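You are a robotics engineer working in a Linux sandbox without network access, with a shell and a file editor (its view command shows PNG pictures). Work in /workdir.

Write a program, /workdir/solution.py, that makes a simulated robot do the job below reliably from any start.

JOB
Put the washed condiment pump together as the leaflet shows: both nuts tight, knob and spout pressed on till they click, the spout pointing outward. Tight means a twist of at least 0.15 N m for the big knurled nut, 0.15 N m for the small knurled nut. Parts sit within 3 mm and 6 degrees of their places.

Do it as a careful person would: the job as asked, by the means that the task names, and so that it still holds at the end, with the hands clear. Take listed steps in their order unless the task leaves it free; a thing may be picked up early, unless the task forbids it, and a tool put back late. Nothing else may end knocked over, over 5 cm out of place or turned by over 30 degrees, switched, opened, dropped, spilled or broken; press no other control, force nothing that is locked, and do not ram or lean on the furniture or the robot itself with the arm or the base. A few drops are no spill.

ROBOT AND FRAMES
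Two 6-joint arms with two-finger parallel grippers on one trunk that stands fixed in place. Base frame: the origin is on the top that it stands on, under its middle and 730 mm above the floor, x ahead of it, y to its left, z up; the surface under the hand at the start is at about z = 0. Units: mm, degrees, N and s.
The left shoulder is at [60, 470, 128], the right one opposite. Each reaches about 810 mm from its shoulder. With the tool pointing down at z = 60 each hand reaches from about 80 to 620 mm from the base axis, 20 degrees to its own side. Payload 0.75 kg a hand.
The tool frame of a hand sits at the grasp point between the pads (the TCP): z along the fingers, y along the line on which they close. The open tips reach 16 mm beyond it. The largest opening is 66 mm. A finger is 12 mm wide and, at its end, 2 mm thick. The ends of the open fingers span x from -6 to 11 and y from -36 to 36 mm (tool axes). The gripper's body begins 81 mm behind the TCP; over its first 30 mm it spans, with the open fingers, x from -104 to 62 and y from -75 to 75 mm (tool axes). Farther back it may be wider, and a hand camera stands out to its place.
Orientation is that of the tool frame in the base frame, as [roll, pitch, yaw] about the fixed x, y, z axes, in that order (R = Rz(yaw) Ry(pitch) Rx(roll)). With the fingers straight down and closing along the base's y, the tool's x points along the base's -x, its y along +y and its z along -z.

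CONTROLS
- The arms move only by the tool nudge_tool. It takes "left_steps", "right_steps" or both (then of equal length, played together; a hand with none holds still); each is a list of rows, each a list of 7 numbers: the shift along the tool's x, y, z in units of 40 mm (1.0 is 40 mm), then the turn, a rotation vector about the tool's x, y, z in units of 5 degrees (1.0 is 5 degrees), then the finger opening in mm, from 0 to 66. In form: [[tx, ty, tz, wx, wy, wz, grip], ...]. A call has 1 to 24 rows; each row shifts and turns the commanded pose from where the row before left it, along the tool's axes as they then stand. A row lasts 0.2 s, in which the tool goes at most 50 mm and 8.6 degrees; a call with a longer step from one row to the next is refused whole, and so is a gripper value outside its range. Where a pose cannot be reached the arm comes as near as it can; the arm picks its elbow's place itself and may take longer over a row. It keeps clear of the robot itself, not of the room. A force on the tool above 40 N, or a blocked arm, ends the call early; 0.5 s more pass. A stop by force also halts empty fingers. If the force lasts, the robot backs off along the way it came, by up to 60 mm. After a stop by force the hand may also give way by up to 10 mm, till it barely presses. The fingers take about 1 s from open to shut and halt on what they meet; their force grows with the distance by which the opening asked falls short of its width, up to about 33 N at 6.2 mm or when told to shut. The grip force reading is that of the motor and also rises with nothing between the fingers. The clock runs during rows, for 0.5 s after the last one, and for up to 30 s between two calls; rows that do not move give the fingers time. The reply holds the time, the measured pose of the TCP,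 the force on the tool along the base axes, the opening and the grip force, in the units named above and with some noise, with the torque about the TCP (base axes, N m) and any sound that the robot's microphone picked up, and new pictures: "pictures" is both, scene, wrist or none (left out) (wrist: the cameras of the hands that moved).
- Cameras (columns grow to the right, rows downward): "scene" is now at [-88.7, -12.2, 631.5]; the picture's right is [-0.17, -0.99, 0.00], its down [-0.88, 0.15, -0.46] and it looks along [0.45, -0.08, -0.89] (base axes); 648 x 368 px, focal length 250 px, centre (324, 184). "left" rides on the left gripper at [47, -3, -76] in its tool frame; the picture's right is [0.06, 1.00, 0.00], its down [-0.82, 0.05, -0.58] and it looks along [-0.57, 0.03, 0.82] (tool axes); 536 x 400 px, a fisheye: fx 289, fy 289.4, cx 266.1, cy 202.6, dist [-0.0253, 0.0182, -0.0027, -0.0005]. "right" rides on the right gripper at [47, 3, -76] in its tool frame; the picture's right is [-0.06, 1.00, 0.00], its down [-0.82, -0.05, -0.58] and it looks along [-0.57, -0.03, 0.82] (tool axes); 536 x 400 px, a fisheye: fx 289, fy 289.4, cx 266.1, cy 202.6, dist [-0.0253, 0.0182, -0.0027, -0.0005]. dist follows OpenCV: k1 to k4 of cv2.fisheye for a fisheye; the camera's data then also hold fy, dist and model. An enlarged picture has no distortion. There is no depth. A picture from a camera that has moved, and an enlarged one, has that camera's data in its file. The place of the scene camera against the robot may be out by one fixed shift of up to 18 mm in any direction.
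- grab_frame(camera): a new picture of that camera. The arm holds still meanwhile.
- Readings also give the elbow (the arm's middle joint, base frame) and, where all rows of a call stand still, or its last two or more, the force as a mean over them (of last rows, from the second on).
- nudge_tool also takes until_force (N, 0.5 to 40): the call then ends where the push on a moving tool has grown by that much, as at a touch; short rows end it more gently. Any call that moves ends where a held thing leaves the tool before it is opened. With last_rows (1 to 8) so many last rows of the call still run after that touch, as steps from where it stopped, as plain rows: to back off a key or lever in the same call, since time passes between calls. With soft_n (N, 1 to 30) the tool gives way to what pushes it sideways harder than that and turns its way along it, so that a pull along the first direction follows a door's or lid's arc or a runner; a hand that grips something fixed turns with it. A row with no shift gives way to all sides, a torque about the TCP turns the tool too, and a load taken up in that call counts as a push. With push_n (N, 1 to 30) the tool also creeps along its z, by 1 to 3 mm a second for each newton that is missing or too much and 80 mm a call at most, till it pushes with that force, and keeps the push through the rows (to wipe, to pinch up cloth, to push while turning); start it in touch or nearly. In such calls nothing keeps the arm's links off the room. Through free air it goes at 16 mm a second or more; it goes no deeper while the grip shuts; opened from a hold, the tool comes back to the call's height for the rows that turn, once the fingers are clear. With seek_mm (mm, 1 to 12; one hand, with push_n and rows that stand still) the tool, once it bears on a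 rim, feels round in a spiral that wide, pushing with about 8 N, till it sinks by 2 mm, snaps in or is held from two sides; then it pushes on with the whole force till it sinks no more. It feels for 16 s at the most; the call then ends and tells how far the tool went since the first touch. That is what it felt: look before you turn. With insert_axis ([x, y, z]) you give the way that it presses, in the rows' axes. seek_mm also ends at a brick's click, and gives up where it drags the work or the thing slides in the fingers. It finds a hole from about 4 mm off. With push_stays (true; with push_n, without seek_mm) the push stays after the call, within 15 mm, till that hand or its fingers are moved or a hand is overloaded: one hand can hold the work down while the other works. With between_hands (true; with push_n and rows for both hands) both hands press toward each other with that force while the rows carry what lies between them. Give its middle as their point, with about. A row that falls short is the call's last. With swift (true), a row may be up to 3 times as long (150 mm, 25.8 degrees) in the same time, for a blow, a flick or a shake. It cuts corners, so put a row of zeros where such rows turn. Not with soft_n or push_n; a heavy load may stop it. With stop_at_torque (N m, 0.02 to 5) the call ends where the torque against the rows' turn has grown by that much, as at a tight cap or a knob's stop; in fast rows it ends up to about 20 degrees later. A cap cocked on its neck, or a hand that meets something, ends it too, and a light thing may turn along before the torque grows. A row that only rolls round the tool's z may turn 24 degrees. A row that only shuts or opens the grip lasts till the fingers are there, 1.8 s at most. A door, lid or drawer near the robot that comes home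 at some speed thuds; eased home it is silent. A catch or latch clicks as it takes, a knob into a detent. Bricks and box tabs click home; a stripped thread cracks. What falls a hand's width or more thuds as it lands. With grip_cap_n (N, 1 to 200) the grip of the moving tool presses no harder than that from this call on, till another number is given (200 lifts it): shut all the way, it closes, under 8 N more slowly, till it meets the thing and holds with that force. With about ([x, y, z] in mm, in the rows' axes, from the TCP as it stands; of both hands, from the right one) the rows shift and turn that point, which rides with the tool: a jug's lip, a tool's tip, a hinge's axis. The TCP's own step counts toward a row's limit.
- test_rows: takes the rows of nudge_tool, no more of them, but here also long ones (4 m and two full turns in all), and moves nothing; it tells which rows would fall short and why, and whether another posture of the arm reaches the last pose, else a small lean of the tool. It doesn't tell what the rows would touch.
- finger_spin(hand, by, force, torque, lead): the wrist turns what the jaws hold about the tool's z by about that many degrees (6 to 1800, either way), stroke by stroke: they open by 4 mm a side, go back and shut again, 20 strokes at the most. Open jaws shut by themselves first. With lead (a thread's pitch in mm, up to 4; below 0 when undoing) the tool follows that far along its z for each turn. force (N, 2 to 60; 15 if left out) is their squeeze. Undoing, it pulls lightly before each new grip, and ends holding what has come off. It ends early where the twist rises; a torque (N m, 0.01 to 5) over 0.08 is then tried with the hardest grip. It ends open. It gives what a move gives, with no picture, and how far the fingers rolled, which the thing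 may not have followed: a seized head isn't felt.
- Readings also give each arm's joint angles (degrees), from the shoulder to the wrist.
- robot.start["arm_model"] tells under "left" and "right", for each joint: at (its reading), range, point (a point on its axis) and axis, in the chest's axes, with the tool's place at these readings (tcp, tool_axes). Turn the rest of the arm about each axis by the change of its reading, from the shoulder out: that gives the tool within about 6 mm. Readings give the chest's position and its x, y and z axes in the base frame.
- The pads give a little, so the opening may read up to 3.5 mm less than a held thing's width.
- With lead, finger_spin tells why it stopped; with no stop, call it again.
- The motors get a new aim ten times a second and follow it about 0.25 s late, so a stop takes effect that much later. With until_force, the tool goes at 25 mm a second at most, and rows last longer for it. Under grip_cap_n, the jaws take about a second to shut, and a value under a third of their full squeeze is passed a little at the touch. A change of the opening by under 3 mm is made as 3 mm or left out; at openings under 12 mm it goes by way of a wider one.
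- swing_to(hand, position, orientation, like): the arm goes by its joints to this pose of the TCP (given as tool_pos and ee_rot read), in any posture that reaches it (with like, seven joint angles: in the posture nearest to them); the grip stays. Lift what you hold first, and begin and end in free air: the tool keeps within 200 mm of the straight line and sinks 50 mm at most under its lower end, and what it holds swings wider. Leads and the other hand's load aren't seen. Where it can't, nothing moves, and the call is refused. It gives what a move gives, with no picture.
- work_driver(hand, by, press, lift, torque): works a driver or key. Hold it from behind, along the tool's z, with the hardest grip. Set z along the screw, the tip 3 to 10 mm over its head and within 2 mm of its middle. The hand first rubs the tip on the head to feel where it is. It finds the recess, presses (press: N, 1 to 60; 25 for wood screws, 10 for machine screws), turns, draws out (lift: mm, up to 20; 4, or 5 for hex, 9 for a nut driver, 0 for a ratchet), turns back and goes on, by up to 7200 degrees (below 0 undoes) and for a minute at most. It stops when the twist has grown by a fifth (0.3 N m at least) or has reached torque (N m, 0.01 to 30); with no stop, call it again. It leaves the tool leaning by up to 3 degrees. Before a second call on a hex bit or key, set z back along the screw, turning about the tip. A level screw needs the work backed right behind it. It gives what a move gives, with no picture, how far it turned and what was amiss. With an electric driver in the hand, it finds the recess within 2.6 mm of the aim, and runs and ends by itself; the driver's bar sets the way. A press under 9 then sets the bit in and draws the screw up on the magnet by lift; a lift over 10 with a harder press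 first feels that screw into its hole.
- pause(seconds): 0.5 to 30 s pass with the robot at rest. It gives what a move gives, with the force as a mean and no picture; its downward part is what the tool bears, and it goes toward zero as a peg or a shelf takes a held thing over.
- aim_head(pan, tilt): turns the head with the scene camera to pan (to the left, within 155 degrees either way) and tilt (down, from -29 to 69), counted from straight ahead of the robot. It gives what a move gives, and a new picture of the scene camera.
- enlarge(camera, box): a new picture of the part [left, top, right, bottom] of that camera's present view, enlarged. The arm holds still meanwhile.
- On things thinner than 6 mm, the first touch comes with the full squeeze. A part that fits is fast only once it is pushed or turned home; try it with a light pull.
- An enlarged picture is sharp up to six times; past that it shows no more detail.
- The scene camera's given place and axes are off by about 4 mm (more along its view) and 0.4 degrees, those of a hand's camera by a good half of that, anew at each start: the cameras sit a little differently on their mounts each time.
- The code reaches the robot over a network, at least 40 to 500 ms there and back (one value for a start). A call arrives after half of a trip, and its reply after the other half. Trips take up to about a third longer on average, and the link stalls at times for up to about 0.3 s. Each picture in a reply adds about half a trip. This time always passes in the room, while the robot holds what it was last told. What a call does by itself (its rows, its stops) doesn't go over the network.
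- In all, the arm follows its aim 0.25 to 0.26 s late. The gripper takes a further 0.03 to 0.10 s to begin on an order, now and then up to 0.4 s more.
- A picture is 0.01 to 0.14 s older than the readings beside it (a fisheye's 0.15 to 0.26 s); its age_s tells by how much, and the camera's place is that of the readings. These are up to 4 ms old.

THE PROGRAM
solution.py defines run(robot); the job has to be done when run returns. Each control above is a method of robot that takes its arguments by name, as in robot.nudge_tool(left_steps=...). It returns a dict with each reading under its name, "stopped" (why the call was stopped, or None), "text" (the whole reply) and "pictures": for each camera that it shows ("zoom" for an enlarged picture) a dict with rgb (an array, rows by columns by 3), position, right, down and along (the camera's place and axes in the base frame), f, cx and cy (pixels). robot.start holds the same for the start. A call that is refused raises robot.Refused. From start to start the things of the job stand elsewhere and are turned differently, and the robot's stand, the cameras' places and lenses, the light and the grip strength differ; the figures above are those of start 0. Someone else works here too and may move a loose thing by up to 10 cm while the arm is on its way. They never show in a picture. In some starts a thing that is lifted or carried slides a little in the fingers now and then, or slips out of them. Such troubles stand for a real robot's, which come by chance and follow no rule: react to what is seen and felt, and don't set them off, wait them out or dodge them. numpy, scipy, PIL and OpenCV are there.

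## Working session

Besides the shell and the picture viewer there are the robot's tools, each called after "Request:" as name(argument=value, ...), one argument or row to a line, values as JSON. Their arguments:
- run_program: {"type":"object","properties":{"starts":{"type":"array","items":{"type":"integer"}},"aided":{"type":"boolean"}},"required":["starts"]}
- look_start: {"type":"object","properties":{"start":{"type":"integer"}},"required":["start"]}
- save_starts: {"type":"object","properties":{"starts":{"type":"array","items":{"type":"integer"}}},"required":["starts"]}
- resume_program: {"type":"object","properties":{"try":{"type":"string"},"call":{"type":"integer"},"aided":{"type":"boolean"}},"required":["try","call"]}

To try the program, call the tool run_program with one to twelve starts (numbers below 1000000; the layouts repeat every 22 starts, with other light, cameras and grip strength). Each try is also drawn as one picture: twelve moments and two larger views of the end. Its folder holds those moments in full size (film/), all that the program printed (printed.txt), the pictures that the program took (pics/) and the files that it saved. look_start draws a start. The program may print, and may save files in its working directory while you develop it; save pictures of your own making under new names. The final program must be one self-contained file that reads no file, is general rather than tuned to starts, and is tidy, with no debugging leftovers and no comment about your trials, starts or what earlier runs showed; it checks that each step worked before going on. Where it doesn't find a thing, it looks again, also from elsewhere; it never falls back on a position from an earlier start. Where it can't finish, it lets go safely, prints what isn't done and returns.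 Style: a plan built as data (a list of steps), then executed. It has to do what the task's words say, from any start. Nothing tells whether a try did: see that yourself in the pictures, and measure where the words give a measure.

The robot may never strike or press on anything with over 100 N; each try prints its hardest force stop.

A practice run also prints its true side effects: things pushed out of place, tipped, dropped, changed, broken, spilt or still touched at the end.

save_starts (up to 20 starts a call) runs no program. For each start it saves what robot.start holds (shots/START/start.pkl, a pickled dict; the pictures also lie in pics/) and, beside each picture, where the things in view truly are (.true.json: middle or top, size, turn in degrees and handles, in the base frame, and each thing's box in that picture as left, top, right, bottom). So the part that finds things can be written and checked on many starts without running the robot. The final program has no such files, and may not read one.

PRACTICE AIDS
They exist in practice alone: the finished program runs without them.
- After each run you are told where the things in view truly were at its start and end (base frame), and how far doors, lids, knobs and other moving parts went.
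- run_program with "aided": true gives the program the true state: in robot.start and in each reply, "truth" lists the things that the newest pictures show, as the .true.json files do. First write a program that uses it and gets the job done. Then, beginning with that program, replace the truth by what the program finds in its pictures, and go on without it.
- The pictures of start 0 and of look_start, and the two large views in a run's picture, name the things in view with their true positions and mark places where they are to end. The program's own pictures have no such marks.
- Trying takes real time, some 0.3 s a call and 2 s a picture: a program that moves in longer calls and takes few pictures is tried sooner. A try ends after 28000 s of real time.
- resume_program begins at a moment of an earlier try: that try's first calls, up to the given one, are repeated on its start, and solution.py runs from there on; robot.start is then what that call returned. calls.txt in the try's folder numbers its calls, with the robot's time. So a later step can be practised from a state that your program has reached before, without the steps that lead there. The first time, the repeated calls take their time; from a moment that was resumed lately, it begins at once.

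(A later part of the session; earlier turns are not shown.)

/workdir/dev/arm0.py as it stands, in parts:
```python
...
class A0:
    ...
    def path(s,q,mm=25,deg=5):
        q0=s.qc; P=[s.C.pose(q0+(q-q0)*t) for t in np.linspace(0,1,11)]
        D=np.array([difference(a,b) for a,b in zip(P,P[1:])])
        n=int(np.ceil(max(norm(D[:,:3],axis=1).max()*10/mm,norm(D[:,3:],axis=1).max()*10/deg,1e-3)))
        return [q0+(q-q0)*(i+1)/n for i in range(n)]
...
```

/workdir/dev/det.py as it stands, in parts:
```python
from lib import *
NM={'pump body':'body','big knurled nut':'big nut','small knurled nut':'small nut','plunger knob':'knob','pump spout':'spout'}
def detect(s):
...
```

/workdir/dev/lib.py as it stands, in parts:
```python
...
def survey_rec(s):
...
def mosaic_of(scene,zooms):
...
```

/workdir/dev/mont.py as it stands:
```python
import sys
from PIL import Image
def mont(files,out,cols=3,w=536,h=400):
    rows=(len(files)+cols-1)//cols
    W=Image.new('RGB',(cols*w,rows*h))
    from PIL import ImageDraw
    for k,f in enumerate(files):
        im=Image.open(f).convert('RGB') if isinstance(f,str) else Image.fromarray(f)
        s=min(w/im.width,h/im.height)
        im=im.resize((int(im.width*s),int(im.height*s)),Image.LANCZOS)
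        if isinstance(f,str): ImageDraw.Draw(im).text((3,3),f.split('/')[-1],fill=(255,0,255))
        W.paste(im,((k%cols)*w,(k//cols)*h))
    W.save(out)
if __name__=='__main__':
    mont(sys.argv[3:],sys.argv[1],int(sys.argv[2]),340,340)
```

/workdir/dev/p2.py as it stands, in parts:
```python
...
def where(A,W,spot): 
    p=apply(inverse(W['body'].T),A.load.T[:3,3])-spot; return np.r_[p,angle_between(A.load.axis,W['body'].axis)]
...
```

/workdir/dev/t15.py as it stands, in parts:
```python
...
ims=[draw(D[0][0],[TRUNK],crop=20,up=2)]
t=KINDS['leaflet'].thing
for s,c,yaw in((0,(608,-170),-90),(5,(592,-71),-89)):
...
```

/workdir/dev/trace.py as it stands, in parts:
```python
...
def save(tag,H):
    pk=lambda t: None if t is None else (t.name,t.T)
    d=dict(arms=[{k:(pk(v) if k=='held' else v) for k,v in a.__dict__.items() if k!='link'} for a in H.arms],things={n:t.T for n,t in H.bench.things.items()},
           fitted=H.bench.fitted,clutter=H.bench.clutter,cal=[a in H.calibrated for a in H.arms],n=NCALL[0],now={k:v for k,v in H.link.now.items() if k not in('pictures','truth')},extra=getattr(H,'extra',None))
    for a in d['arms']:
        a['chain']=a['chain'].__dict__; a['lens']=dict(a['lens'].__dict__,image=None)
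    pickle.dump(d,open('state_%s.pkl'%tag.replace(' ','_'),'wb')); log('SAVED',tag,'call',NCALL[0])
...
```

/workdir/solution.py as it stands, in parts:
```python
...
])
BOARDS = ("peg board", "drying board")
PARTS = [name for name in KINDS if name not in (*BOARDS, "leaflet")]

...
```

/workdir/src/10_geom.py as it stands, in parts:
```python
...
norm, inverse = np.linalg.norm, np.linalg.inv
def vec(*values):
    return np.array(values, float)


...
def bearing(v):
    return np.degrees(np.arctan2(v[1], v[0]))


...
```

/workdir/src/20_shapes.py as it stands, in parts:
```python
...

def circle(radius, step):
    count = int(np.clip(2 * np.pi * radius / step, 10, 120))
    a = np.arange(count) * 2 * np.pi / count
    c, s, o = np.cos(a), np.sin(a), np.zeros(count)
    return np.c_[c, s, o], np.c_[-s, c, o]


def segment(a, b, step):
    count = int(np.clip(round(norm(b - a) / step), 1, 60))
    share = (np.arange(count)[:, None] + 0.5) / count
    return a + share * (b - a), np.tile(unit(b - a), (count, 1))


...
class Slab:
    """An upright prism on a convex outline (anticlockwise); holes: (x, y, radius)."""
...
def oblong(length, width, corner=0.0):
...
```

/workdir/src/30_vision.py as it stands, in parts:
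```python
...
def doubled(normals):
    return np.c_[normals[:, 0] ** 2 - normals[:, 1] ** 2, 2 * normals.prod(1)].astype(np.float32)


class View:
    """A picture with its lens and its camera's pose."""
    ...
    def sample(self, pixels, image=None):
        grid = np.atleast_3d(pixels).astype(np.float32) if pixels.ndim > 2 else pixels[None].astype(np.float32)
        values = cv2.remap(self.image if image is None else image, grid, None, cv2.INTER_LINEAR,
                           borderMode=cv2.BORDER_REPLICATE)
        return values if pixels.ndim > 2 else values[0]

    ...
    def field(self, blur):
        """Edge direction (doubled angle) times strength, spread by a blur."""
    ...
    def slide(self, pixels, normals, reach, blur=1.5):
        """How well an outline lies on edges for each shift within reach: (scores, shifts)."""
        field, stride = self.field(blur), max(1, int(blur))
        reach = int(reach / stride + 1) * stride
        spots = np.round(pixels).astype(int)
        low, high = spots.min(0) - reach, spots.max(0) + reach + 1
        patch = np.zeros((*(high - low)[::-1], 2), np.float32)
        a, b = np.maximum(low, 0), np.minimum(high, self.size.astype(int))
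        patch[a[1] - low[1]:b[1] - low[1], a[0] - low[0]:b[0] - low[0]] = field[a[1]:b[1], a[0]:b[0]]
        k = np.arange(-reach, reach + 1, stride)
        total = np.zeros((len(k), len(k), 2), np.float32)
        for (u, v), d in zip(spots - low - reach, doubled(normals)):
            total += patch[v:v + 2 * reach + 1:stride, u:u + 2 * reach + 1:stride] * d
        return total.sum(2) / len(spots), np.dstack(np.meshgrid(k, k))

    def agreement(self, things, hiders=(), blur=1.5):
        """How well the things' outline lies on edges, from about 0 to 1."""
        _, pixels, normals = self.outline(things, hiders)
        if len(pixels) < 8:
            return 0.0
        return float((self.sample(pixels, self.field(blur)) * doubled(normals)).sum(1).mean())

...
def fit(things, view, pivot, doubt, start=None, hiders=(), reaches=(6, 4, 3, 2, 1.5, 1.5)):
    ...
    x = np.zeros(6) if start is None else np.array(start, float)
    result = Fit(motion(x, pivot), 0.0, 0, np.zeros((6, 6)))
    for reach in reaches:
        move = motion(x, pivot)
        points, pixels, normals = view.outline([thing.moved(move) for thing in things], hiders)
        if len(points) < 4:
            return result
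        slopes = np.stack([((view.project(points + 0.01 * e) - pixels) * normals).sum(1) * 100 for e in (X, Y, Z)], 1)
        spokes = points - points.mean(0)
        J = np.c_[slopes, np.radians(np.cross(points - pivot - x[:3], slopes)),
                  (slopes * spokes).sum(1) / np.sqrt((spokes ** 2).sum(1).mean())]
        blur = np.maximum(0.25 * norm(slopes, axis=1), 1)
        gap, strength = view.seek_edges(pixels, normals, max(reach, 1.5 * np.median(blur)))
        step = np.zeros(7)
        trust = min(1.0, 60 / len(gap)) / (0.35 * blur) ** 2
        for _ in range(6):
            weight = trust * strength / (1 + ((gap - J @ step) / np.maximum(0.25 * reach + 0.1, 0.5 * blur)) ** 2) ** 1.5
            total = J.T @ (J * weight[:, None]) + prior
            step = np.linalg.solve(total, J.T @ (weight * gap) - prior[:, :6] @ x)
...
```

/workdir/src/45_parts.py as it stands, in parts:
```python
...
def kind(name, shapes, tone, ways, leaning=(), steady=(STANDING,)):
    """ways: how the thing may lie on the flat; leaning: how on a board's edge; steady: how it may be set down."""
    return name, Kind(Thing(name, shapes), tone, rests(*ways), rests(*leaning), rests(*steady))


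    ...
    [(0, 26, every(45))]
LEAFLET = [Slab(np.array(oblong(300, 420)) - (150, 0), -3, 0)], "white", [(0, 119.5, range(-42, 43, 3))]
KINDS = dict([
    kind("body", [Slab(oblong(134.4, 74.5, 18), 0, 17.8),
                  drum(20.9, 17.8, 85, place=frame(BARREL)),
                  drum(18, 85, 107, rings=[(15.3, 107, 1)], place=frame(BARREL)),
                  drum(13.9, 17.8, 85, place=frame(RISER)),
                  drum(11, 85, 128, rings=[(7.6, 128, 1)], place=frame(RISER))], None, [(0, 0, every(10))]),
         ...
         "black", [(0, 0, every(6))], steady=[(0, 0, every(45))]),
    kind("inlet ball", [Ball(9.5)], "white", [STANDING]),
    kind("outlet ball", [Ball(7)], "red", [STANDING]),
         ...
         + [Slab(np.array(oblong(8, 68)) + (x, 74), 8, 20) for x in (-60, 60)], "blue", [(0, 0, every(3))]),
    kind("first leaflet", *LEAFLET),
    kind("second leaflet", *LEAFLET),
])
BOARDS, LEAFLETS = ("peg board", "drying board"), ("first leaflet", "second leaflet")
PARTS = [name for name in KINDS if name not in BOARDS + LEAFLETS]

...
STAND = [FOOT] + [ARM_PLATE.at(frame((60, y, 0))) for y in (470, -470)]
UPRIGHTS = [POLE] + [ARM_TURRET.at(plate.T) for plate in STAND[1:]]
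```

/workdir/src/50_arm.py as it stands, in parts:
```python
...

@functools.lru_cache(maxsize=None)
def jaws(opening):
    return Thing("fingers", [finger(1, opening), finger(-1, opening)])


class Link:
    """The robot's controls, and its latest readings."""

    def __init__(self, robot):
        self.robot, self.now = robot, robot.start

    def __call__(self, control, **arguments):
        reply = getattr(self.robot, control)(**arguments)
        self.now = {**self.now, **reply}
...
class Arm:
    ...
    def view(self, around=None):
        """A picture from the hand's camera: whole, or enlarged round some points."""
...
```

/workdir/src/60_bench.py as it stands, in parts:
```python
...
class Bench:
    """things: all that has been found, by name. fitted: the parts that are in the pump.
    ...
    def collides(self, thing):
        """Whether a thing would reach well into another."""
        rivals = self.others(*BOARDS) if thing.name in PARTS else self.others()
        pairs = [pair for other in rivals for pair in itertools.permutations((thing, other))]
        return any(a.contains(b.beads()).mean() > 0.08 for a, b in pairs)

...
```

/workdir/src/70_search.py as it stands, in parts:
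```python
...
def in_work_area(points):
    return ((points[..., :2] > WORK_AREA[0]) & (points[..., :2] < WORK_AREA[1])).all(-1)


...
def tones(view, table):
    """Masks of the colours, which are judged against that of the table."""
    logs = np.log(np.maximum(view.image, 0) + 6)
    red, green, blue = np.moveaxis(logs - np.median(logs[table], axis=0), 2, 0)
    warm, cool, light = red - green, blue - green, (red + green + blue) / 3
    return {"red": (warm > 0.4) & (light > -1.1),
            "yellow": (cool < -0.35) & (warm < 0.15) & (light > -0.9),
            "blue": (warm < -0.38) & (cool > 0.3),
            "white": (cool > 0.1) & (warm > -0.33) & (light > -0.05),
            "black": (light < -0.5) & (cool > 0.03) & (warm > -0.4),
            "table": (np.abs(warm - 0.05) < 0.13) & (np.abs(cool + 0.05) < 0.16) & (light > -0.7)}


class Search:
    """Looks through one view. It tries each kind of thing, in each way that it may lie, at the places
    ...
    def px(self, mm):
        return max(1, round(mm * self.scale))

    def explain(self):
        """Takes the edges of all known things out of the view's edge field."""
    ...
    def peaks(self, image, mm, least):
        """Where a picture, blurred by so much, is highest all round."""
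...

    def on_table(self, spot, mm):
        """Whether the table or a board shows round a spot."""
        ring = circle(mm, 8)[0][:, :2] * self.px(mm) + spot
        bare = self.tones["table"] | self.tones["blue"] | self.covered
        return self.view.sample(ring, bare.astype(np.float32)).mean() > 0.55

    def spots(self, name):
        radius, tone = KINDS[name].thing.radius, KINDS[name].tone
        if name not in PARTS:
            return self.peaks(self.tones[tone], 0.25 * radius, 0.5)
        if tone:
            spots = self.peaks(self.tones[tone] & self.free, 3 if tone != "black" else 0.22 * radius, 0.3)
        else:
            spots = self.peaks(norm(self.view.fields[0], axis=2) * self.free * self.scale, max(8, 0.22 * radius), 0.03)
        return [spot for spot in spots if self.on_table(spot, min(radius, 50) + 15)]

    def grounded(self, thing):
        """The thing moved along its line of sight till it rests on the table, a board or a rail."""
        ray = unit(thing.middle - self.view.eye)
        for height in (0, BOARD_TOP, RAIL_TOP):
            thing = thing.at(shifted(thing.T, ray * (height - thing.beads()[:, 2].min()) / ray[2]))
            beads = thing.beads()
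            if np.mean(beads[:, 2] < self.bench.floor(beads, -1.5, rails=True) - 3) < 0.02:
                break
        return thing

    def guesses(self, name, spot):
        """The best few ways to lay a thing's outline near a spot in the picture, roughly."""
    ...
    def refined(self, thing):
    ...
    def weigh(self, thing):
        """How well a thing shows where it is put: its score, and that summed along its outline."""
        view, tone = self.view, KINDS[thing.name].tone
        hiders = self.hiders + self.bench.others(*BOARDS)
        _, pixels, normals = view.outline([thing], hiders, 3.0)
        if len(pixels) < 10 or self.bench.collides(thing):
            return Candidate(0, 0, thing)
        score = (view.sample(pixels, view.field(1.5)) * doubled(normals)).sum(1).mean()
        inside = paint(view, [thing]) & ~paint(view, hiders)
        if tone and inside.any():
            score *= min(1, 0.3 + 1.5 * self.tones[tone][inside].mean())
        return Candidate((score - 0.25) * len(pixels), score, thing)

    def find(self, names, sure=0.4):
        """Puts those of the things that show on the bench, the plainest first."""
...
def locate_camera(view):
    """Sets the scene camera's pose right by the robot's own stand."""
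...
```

```bash
cd /workdir; python - <<'E'
p='src/30_vision.py'; s=open(p).read()
old=s[s.index('        field, stride = self.field(blur)'):s.index('    def agreement(')]
new='''        stride = max(1, int(blur))
        k = np.arange(-int(reach / stride + 1), int(reach / stride + 1) + 1) * stride
        spots = np.round(pixels).astype(int)
        low, high = spots.min(0) + k[0], spots.max(0) + k[-1] + 1
        patch = np.zeros((*(high - low)[::-1], 2), np.float32)
        a, b = np.maximum(low, 0), np.minimum(high, self.size.astype(int))
        patch[a[1] - low[1]:b[1] - low[1], a[0] - low[0]:b[0] - low[0]] = self.field(blur)[a[1]:b[1], a[0]:b[0]]
        shifts, pitch = np.dstack(np.meshgrid(k, k)), (1, patch.shape[1])
        found = patch.view(np.complex64).take(((spots - low) @ pitch)[:, None] + (shifts @ pitch).ravel())
        scores = (doubled(normals).view(np.complex64).conj().T @ found).real / len(spots)
        return scores.reshape(len(k), len(k)), shifts

'''
s=s.replace(old,new); open(p,'w').write(s)
p='src/20_shapes.py'; s=open(p).read()
old=s[s.index('def circle('):s.index('def segment(')]
new='''@functools.lru_cache(maxsize=None)
def spokes(count):
    a = np.arange(count) * 2 * np.pi / count
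    c, s, o = np.cos(a), np.sin(a), np.zeros(count)
    return np.c_[c, s, o], np.c_[-s, c, o]


def circle(radius, step):
    """Directions outward and along a circle, about a step apart on it."""
    return spokes(int(min(max(2 * np.pi * radius / step, 10), 120)))


'''
s=s.replace(old,new).replace("count = int(np.clip(round(norm(b - a) / step), 1, 60))","count = min(max(round(norm(b - a) / step), 1), 60)")
open(p,'w').write(s)
p='src/30_vision.py'; s=open(p).read()
s=s.replace("spokes = points - points.mean(0)","outward = points - points.mean(0)").replace("(slopes * spokes).sum(1) / np.sqrt((spokes ** 2).sum(1).mean())","(slopes * outward).sum(1) / np.sqrt((outward ** 2).sum(1).mean())")
open(p,'w').write(s)
E
cd dev; cat > t30.py <<'E'
from det import *
s=int(sys.argv[1]); sc,zs,tr=survey_rec(s); V=View(sc); locate_camera(V); M=View(mosaic_of(sc,zs),V.T); B=Bench()
Search(V,B,UPRIGHTS+STAND).find(LEAFLETS); S=Search(M,B,UPRIGHTS+STAND); S.find(BOARDS); S.explain()
im=(M.image*np.where(S.free,.7,.3)[...,None]); e=norm(M.fields[0],axis=2)*S.free; im=np.clip(im+e[...,None]*vec(0,255,0),0,255).astype(np.uint8)
for n,c,r in (('body',(255,0,0),20),('small nut',(255,0,255),8),('knob',(255,255,0),12),('inlet ball',(0,255,255),5)):
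    for p in S.spots(n): cv2.circle(im,p.tolist(),r,c,2)
Image.fromarray(im).save('/workdir/pics/a.jpg'); print(S.scale,[(n,t.T[:3,3]) for n,t in B.things.items()])
E
python t30.py 2
```

```text
1.5938822673454942 [('first leaflet', array([ 523.89, -161.39,    0.02])), ('second leaflet', array([741.57, 620.95,  -0.01])), ('peg board', array([354.81,  29.62,  -0.01])), ('drying board', array([ 353.73, -389.01,    0.  ]))]
```

View /workdir/pics/a.jpg

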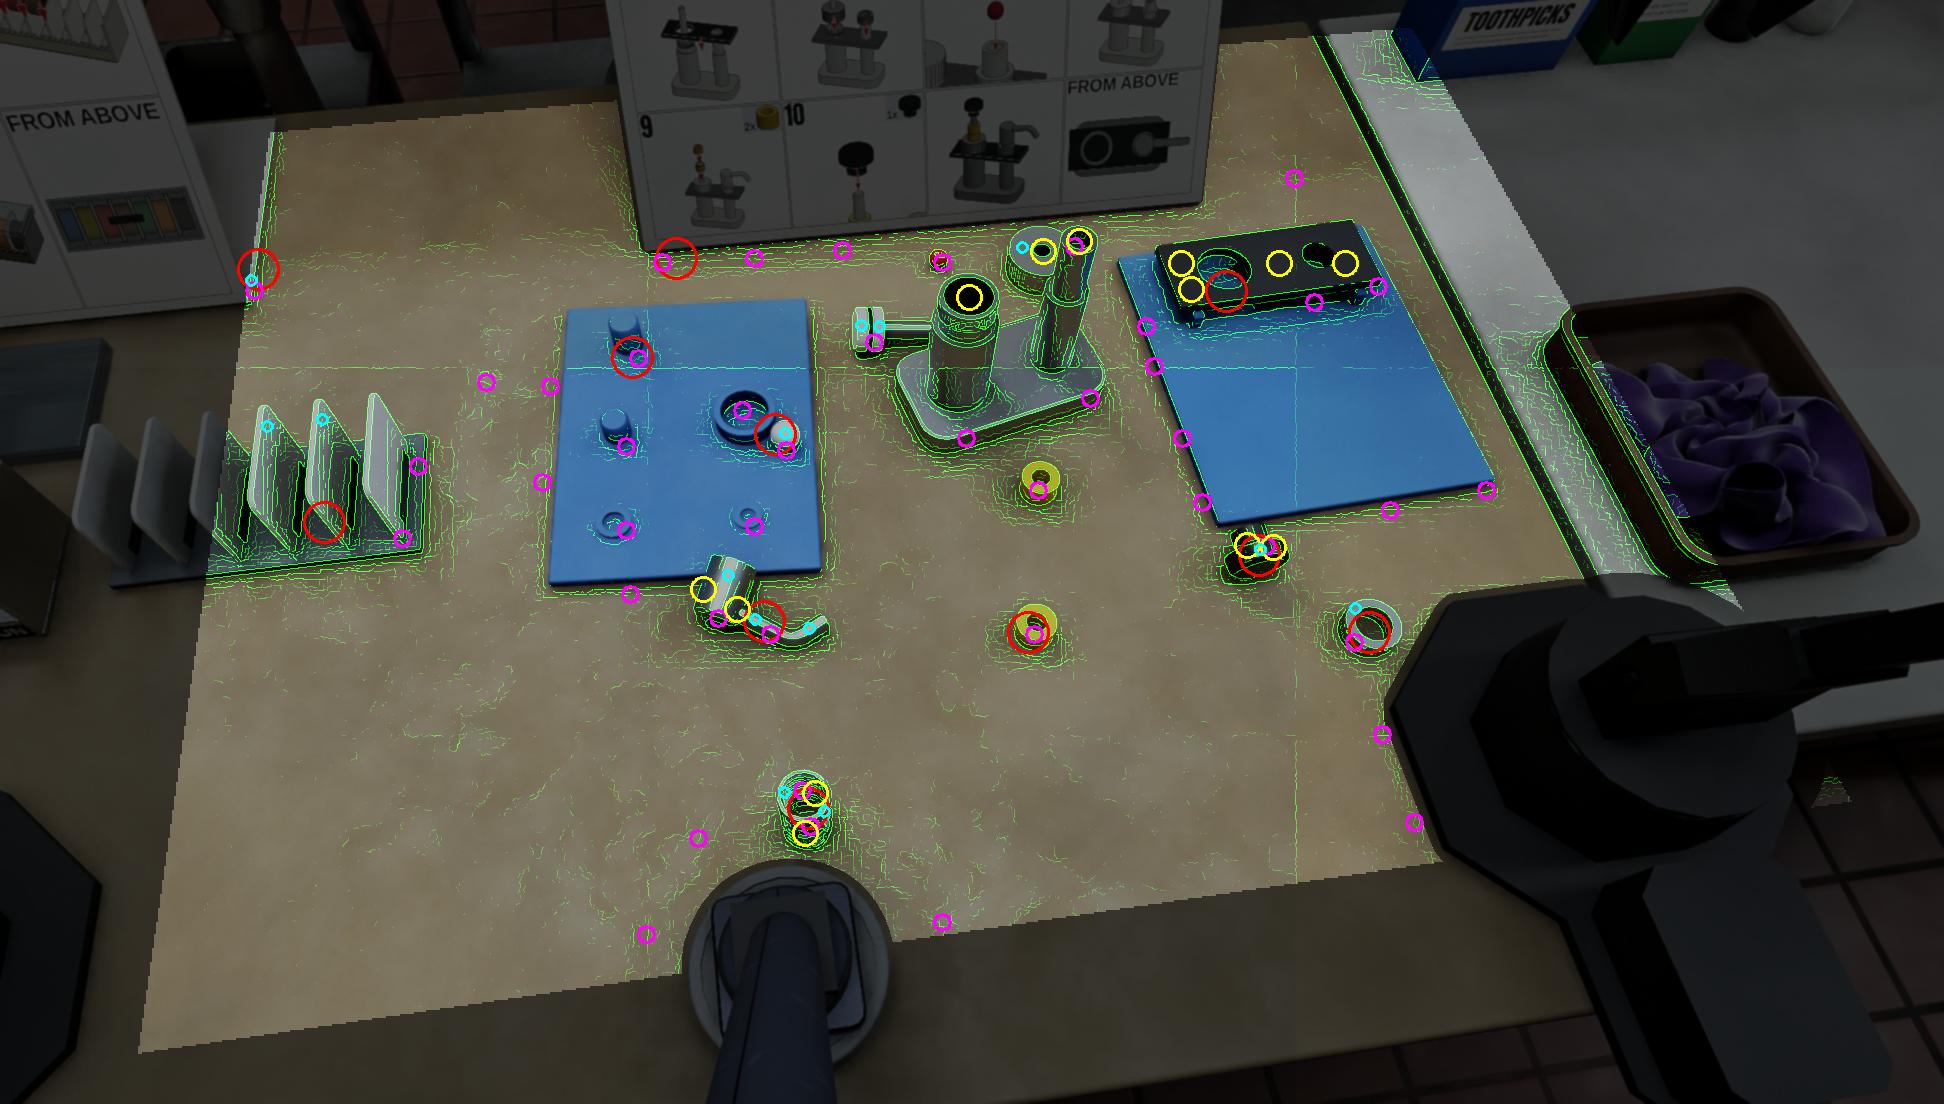

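```bash
cd /workdir; python - <<'E'
p='src/45_parts.py'; s=open(p).read()
s=s.replace('''LEAFLET = [Slab(np.array(oblong(300, 420)) - (150, 0), -3, 0)], "white", [(0, 119.5, range(-42, 43, 3))]\n''','')
s=s.replace('''    kind("first leaflet", *LEAFLET),
    kind("second leaflet", *LEAFLET),
''','''    kind("leaflet", [Slab(np.array(oblong(300, 420)) - (150, 0), -3, 0)], "white", [(0, 119.5, range(-42, 43, 3))]),
''')
s=s.replace('''BOARDS, LEAFLETS = ("peg board", "drying board"), ("first leaflet", "second leaflet")
PARTS = [name for name in KINDS if name not in BOARDS + LEAFLETS]''','''BOARDS = ("peg board", "drying board")
PARTS = [name for name in KINDS if name not in (*BOARDS, "leaflet")]''')
open(p,'w').write(s)
p='src/70_search.py'; s=open(p).read()
s=s.replace('''"table": (np.abs(warm - 0.05) < 0.13) & (np.abs(cool + 0.05) < 0.16) & (light > -0.7)}''','''"table": (warm > -0.08) & (warm < 0.3) & (cool < 0.1) & (cool > -0.45) & (light > -1.3) & (light < 0.3)}''')
s=s.replace("if len(pixels) < 10 or self.bench.collides(thing):","if len(pixels) < 10 or not in_work_area(thing.T[:3, 3]) or self.bench.collides(thing):")
open(p,'w').write(s)
s=open('dev/det.py').read().replace('LEAFLETS',"['leaflet']"); open('dev/det.py','w').write(s)
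E
cd dev; cat > t30.py <<'E'
from det import *
ims=[]
for s in map(int,sys.argv[1:]):
    sc,zs,tr=survey_rec(s); V=View(sc); locate_camera(V); M=View(mosaic_of(sc,zs),V.T); B=Bench(); S=Search(M,B,UPRIGHTS+STAND); T=S.tones
    im=np.zeros(M.image.shape,np.uint8)+np.uint8([255,0,255])
    for k,c in (('table',(90,70,40)),('blue',(0,60,160)),('white',(255,255,255)),('black',(0,0,0)),('red',(255,0,0)),('yellow',(255,255,0))): im[T[k]]=c
    ims.append(im[100:900,300:1700])
mont(ims,'/workdir/pics/a.png',2,875,500)
E
python t30.py 2 9 14 18 5 12
```

```text
(no output)
```

View /workdir/pics/a.png

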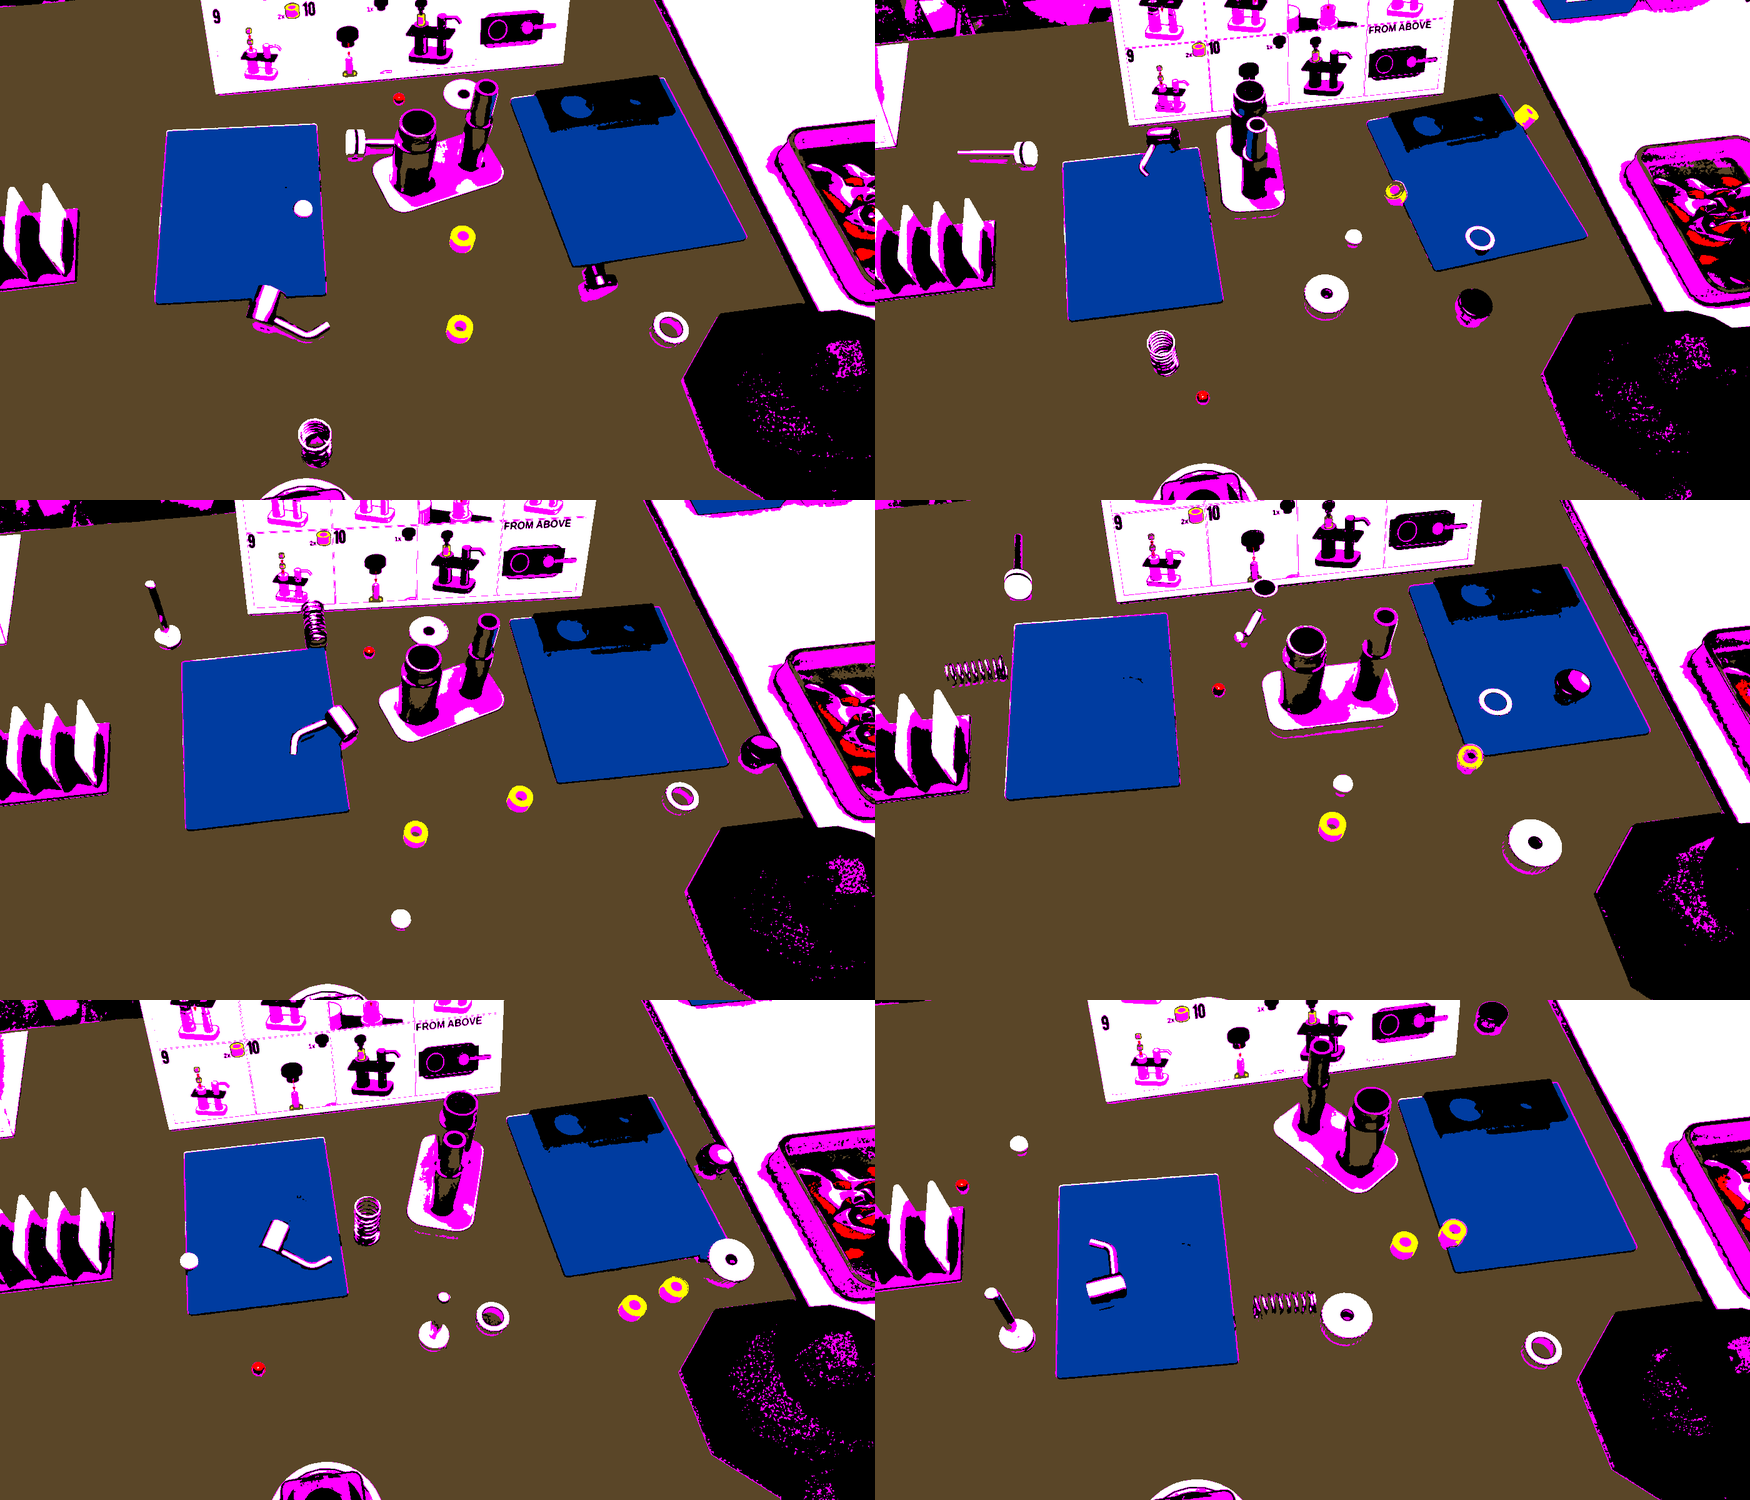

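```bash
cd /workdir; python - <<'E'
p='src/70_search.py'; s=open(p).read()
old=s[s.index('    def on_table('):s.index('    def grounded(')]
new='''    def spots(self, name):
        radius, tone = KINDS[name].thing.radius, KINDS[name].tone
        if name not in PARTS:
            return self.peaks(self.tones[tone], 0.25 * radius, 0.5)
        odd = self.free & ~self.tones["table"] & ~self.tones["blue"]
        spots = self.peaks(odd & self.tones[tone] if tone else odd, max(3, radius / 5), 0.3 if radius > 70 else 0.12)
        ring = circle(1, 0.2)[0][:, :2] * self.px(radius + 15)
        crowd = (~self.covered & ~self.tones["table"] & ~self.tones["blue"]).astype(np.float32)
        return [spot for spot in spots if self.view.sample(spot + ring, crowd).mean() < 0.5]

'''
s=s.replace(old,new); open(p,'w').write(s)
E
cd dev; export OMP_NUM_THREADS=1 OPENBLAS_NUM_THREADS=1; time python det.py
```

```text
1 [ 5.  2. 14.  8.] second collar MISSING; big nut MISSING; leaflet2 [ 467. -176.   -0.] -1
2 [4. 2. 7. 7.] spout [-4. -0.  4.] tilt 79/106 a0.64
0 [ 4.  2. 36.  8.] knob [ 2. -2.  4.] tilt 62/0 a0.83; leaflet MISSING(no truth)
3 [4. 3. 7. 8.] knob [ 2. -2.  4.] tilt 66/0 a0.80; leaflet2 [ 470. -228.    0.] -2
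5 [ 4.  2. 40. 14.] 
4 [ 5.  2. 70.  6.] knob [-1.  5.  3.] tilt 59/0 a0.70; leaflet MISSING
7 [ 5.  2. 12.  5.] cover plate [  9.  -6. -12.] tilt 0/0 a0.73; knob [ 2. -2.  3.] tilt 51/0 a0.86; spout [-6. -4.  3.] tilt 94/92 a0.63
8 [ 5.  3. 24.  7.] 
6 [ 5.  2. 59. 11.] knob [-1. -2.  4.] tilt 63/0 a0.71; spring [-4. -1. -0.] tilt 0/0 a0.60; leaflet MISSING(no truth)
10 [ 4.  2. 12.  6.] cover plate [  9.  -6. -12.] tilt 0/0 a0.74; inlet ball [ 7.  0. -8.] tilt 0/0 a0.65; knob [ 2. -3.  4.] tilt 65/0 a0.85; leaflet2 [ 493. -153.    0.] -0
9 [ 5.  2. 48.  9.] knob [ 2. -2.  5.] tilt 69/0 a0.82; plunger [-4. -2.  2.] tilt 99/96 a0.66; spout [-102.  253.    1.] tilt 0/111 a0.48; leaflet MISSING(no truth)
11 [ 4.  2. 28.  8.] knob MISSING
12 [4. 2. 7. 8.] cover plate [  9.  -7. -12.] tilt 0/0 a0.70; outlet ball MISSING; knob [-1.  4.  3.] tilt 59/0 a0.70; spout [-7. -3.  1.] tilt 88/92 a0.60
13 [4. 2. 9. 7.] knob [ 3. -0.  3.] tilt 56/0 a0.87
15 [ 5.  2. 16.  6.] knob [ 3. -2.  5.] tilt 68/0 a0.81; leaflet MISSING(no truth)
14 [ 6.  2. 39.  8.] knob [-6.  2.  4.] tilt 49/0 a0.69; spout [-8.  1. -1.] tilt 87/79 a0.49; spring MISSING
16 [4. 1. 8. 7.] knob [2. 2. 4.] tilt 60/0 a0.79
18 [5. 2. 9. 6.] second collar [0. 1. 1.] tilt 35/28 a0.95; knob [3. 1. 4.] tilt 62/0 a0.77
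17 [ 4.  2. 16. 17.] knob [ 2. -0.  5.] tilt 70/0 a0.86; small nut [-42. 721.  10.] tilt 86/0 a0.55; spout [-4. -1.  4.] tilt 85/92 a0.63
19 [ 4.  2. 39. 10.] second collar [-5. -3.  5.] tilt 85/0 a0.57; knob [ 3. -2.  4.] tilt 66/0 a0.81; leaflet MISSING(no truth)
real	7m7.495s
user	13m7.897s
sys	0m2.592s
```

```bash
cd /workdir/dev; cat > t30.py <<'E'
from det import *
for s in (0,4,6,1):
    sc,zs,tr=survey_rec(s); V=View(sc); locate_camera(V); B=Bench(); S=Search(V,B,UPRIGHTS+STAND); S.explain()
    for p in S.spots('leaflet'):
        for sc_,t in S.guesses('leaflet',p)[:2]:
            u=S.refined(t); print(s,p,'%.2f'%sc_,t.T[:3,3],u.T[:3,3],'%.1f'%(bearing(u.T[:3,1])-90),'%.2f %.2f'%(S.weigh(u).score,V.agreement([u])))
E
python t30.py; cd ..; python - <<'E'
from PIL import Image
import sys; sys.path.insert(0,'dev')
from mont import mont
import numpy as np
mont([np.array(Image.open(f'pics/det{s}.jpg'))[0:800,300:1700] for s in (1,11,17,19)],'pics/a.png',2,980,560)
E
```

```text
0 [619 143] 0.25 [ 224.96 -774.23    0.  ] [ 223.67 -773.44   -0.  ] -33.6 0.00 0.12
0 [619 143] 0.24 [ 104.29 -798.73   -0.  ] [ 104.54 -799.23    0.01] -3.2 0.00 0.23
0 [374   3] 0.60 [ 840.54 -302.14    0.  ] [ 844.77 -305.17   -0.01] 1.5 0.00 0.59
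0 [374   3] 0.58 [ 840.64 -298.34   -0.  ] [ 838.12 -295.49    0.  ] -1.9 0.00 0.66
0 [108  73] 0.79 [521.06 538.65   0.  ] [517.68 542.04   0.08] 0.4 0.00 0.89
0 [108  73] 0.79 [516.89 533.7   -0.  ] [517.68 542.04   0.08] 0.4 0.00 0.89
4 [644 132] 0.28 [ 119.38 -880.67   -0.  ] [ 116.8  -881.88   -0.04] 1.8 0.00 0.31
4 [644 132] 0.26 [ 115.36 -863.17    0.  ] [ 116.26 -861.7    -0.06] 1.7 0.00 0.27
4 [372   4] 0.55 [ 807.83 -311.25    0.  ] [ 804.56 -311.63   -0.  ] 0.3 0.00 0.55
4 [372   4] 0.51 [ 617.26 -276.05   -0.  ] [ 613.89 -287.9     0.  ] -3.8 0.28 0.26
4 [100  68] 0.76 [517.43 534.29  -0.  ] [518.38 542.4    0.09] 0.7 0.00 0.91
4 [100  68] 0.76 [516.92 535.37   0.  ] [518.41 542.41   0.1 ] 0.7 0.00 0.91
6 [598 122] 0.24 [ 228.08 -855.31    0.  ] [ 226.63 -854.89    0.  ] 41.2 0.00 0.28
6 [598 122] 0.23 [ 228.93 -854.84    0.  ] [ 229.72 -855.42   -0.01] 40.4 0.00 0.27
6 [367   3] 0.49 [ 654.31 -273.01    0.  ] [ 661.13 -268.78    0.  ] -0.2 0.09 0.11
6 [367   3] 0.48 [ 849.11 -307.41   -0.  ] [ 852.34 -309.29   -0.01] 2.2 0.00 0.54
6 [115  73] 0.77 [517.74 536.49   0.  ] [516.21 540.35   0.07] 0.2 0.00 0.86
6 [115  73] 0.76 [518.27 535.58  -0.  ] [516.21 540.35   0.07] 0.2 0.00 0.86
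1 [620 124] 0.27 [ 174.04 -743.39   -0.  ] [ 178.13 -746.07    0.  ] -33.7 0.00 0.30
1 [620 124] 0.27 [ 229.44 -783.93   -0.  ] [ 234.06 -790.41    0.  ] -10.0 0.00 0.22
1 [372  28] 0.63 [ 458.27 -171.79   -0.  ] [ 466.53 -175.52   -0.  ] -1.1 0.41 0.40
1 [372  28] 0.63 [ 462.28 -168.74    0.  ] [ 466.54 -175.51    0.  ] -1.1 0.41 0.40
1 [100  76] 0.83 [462.6  531.07  -0.  ] [464.45 539.31   0.06] 0.1 0.00 0.93
1 [100  76] 0.77 [466.01 533.29   0.  ] [464.45 539.32   0.06] 0.1 0.00 0.93
```

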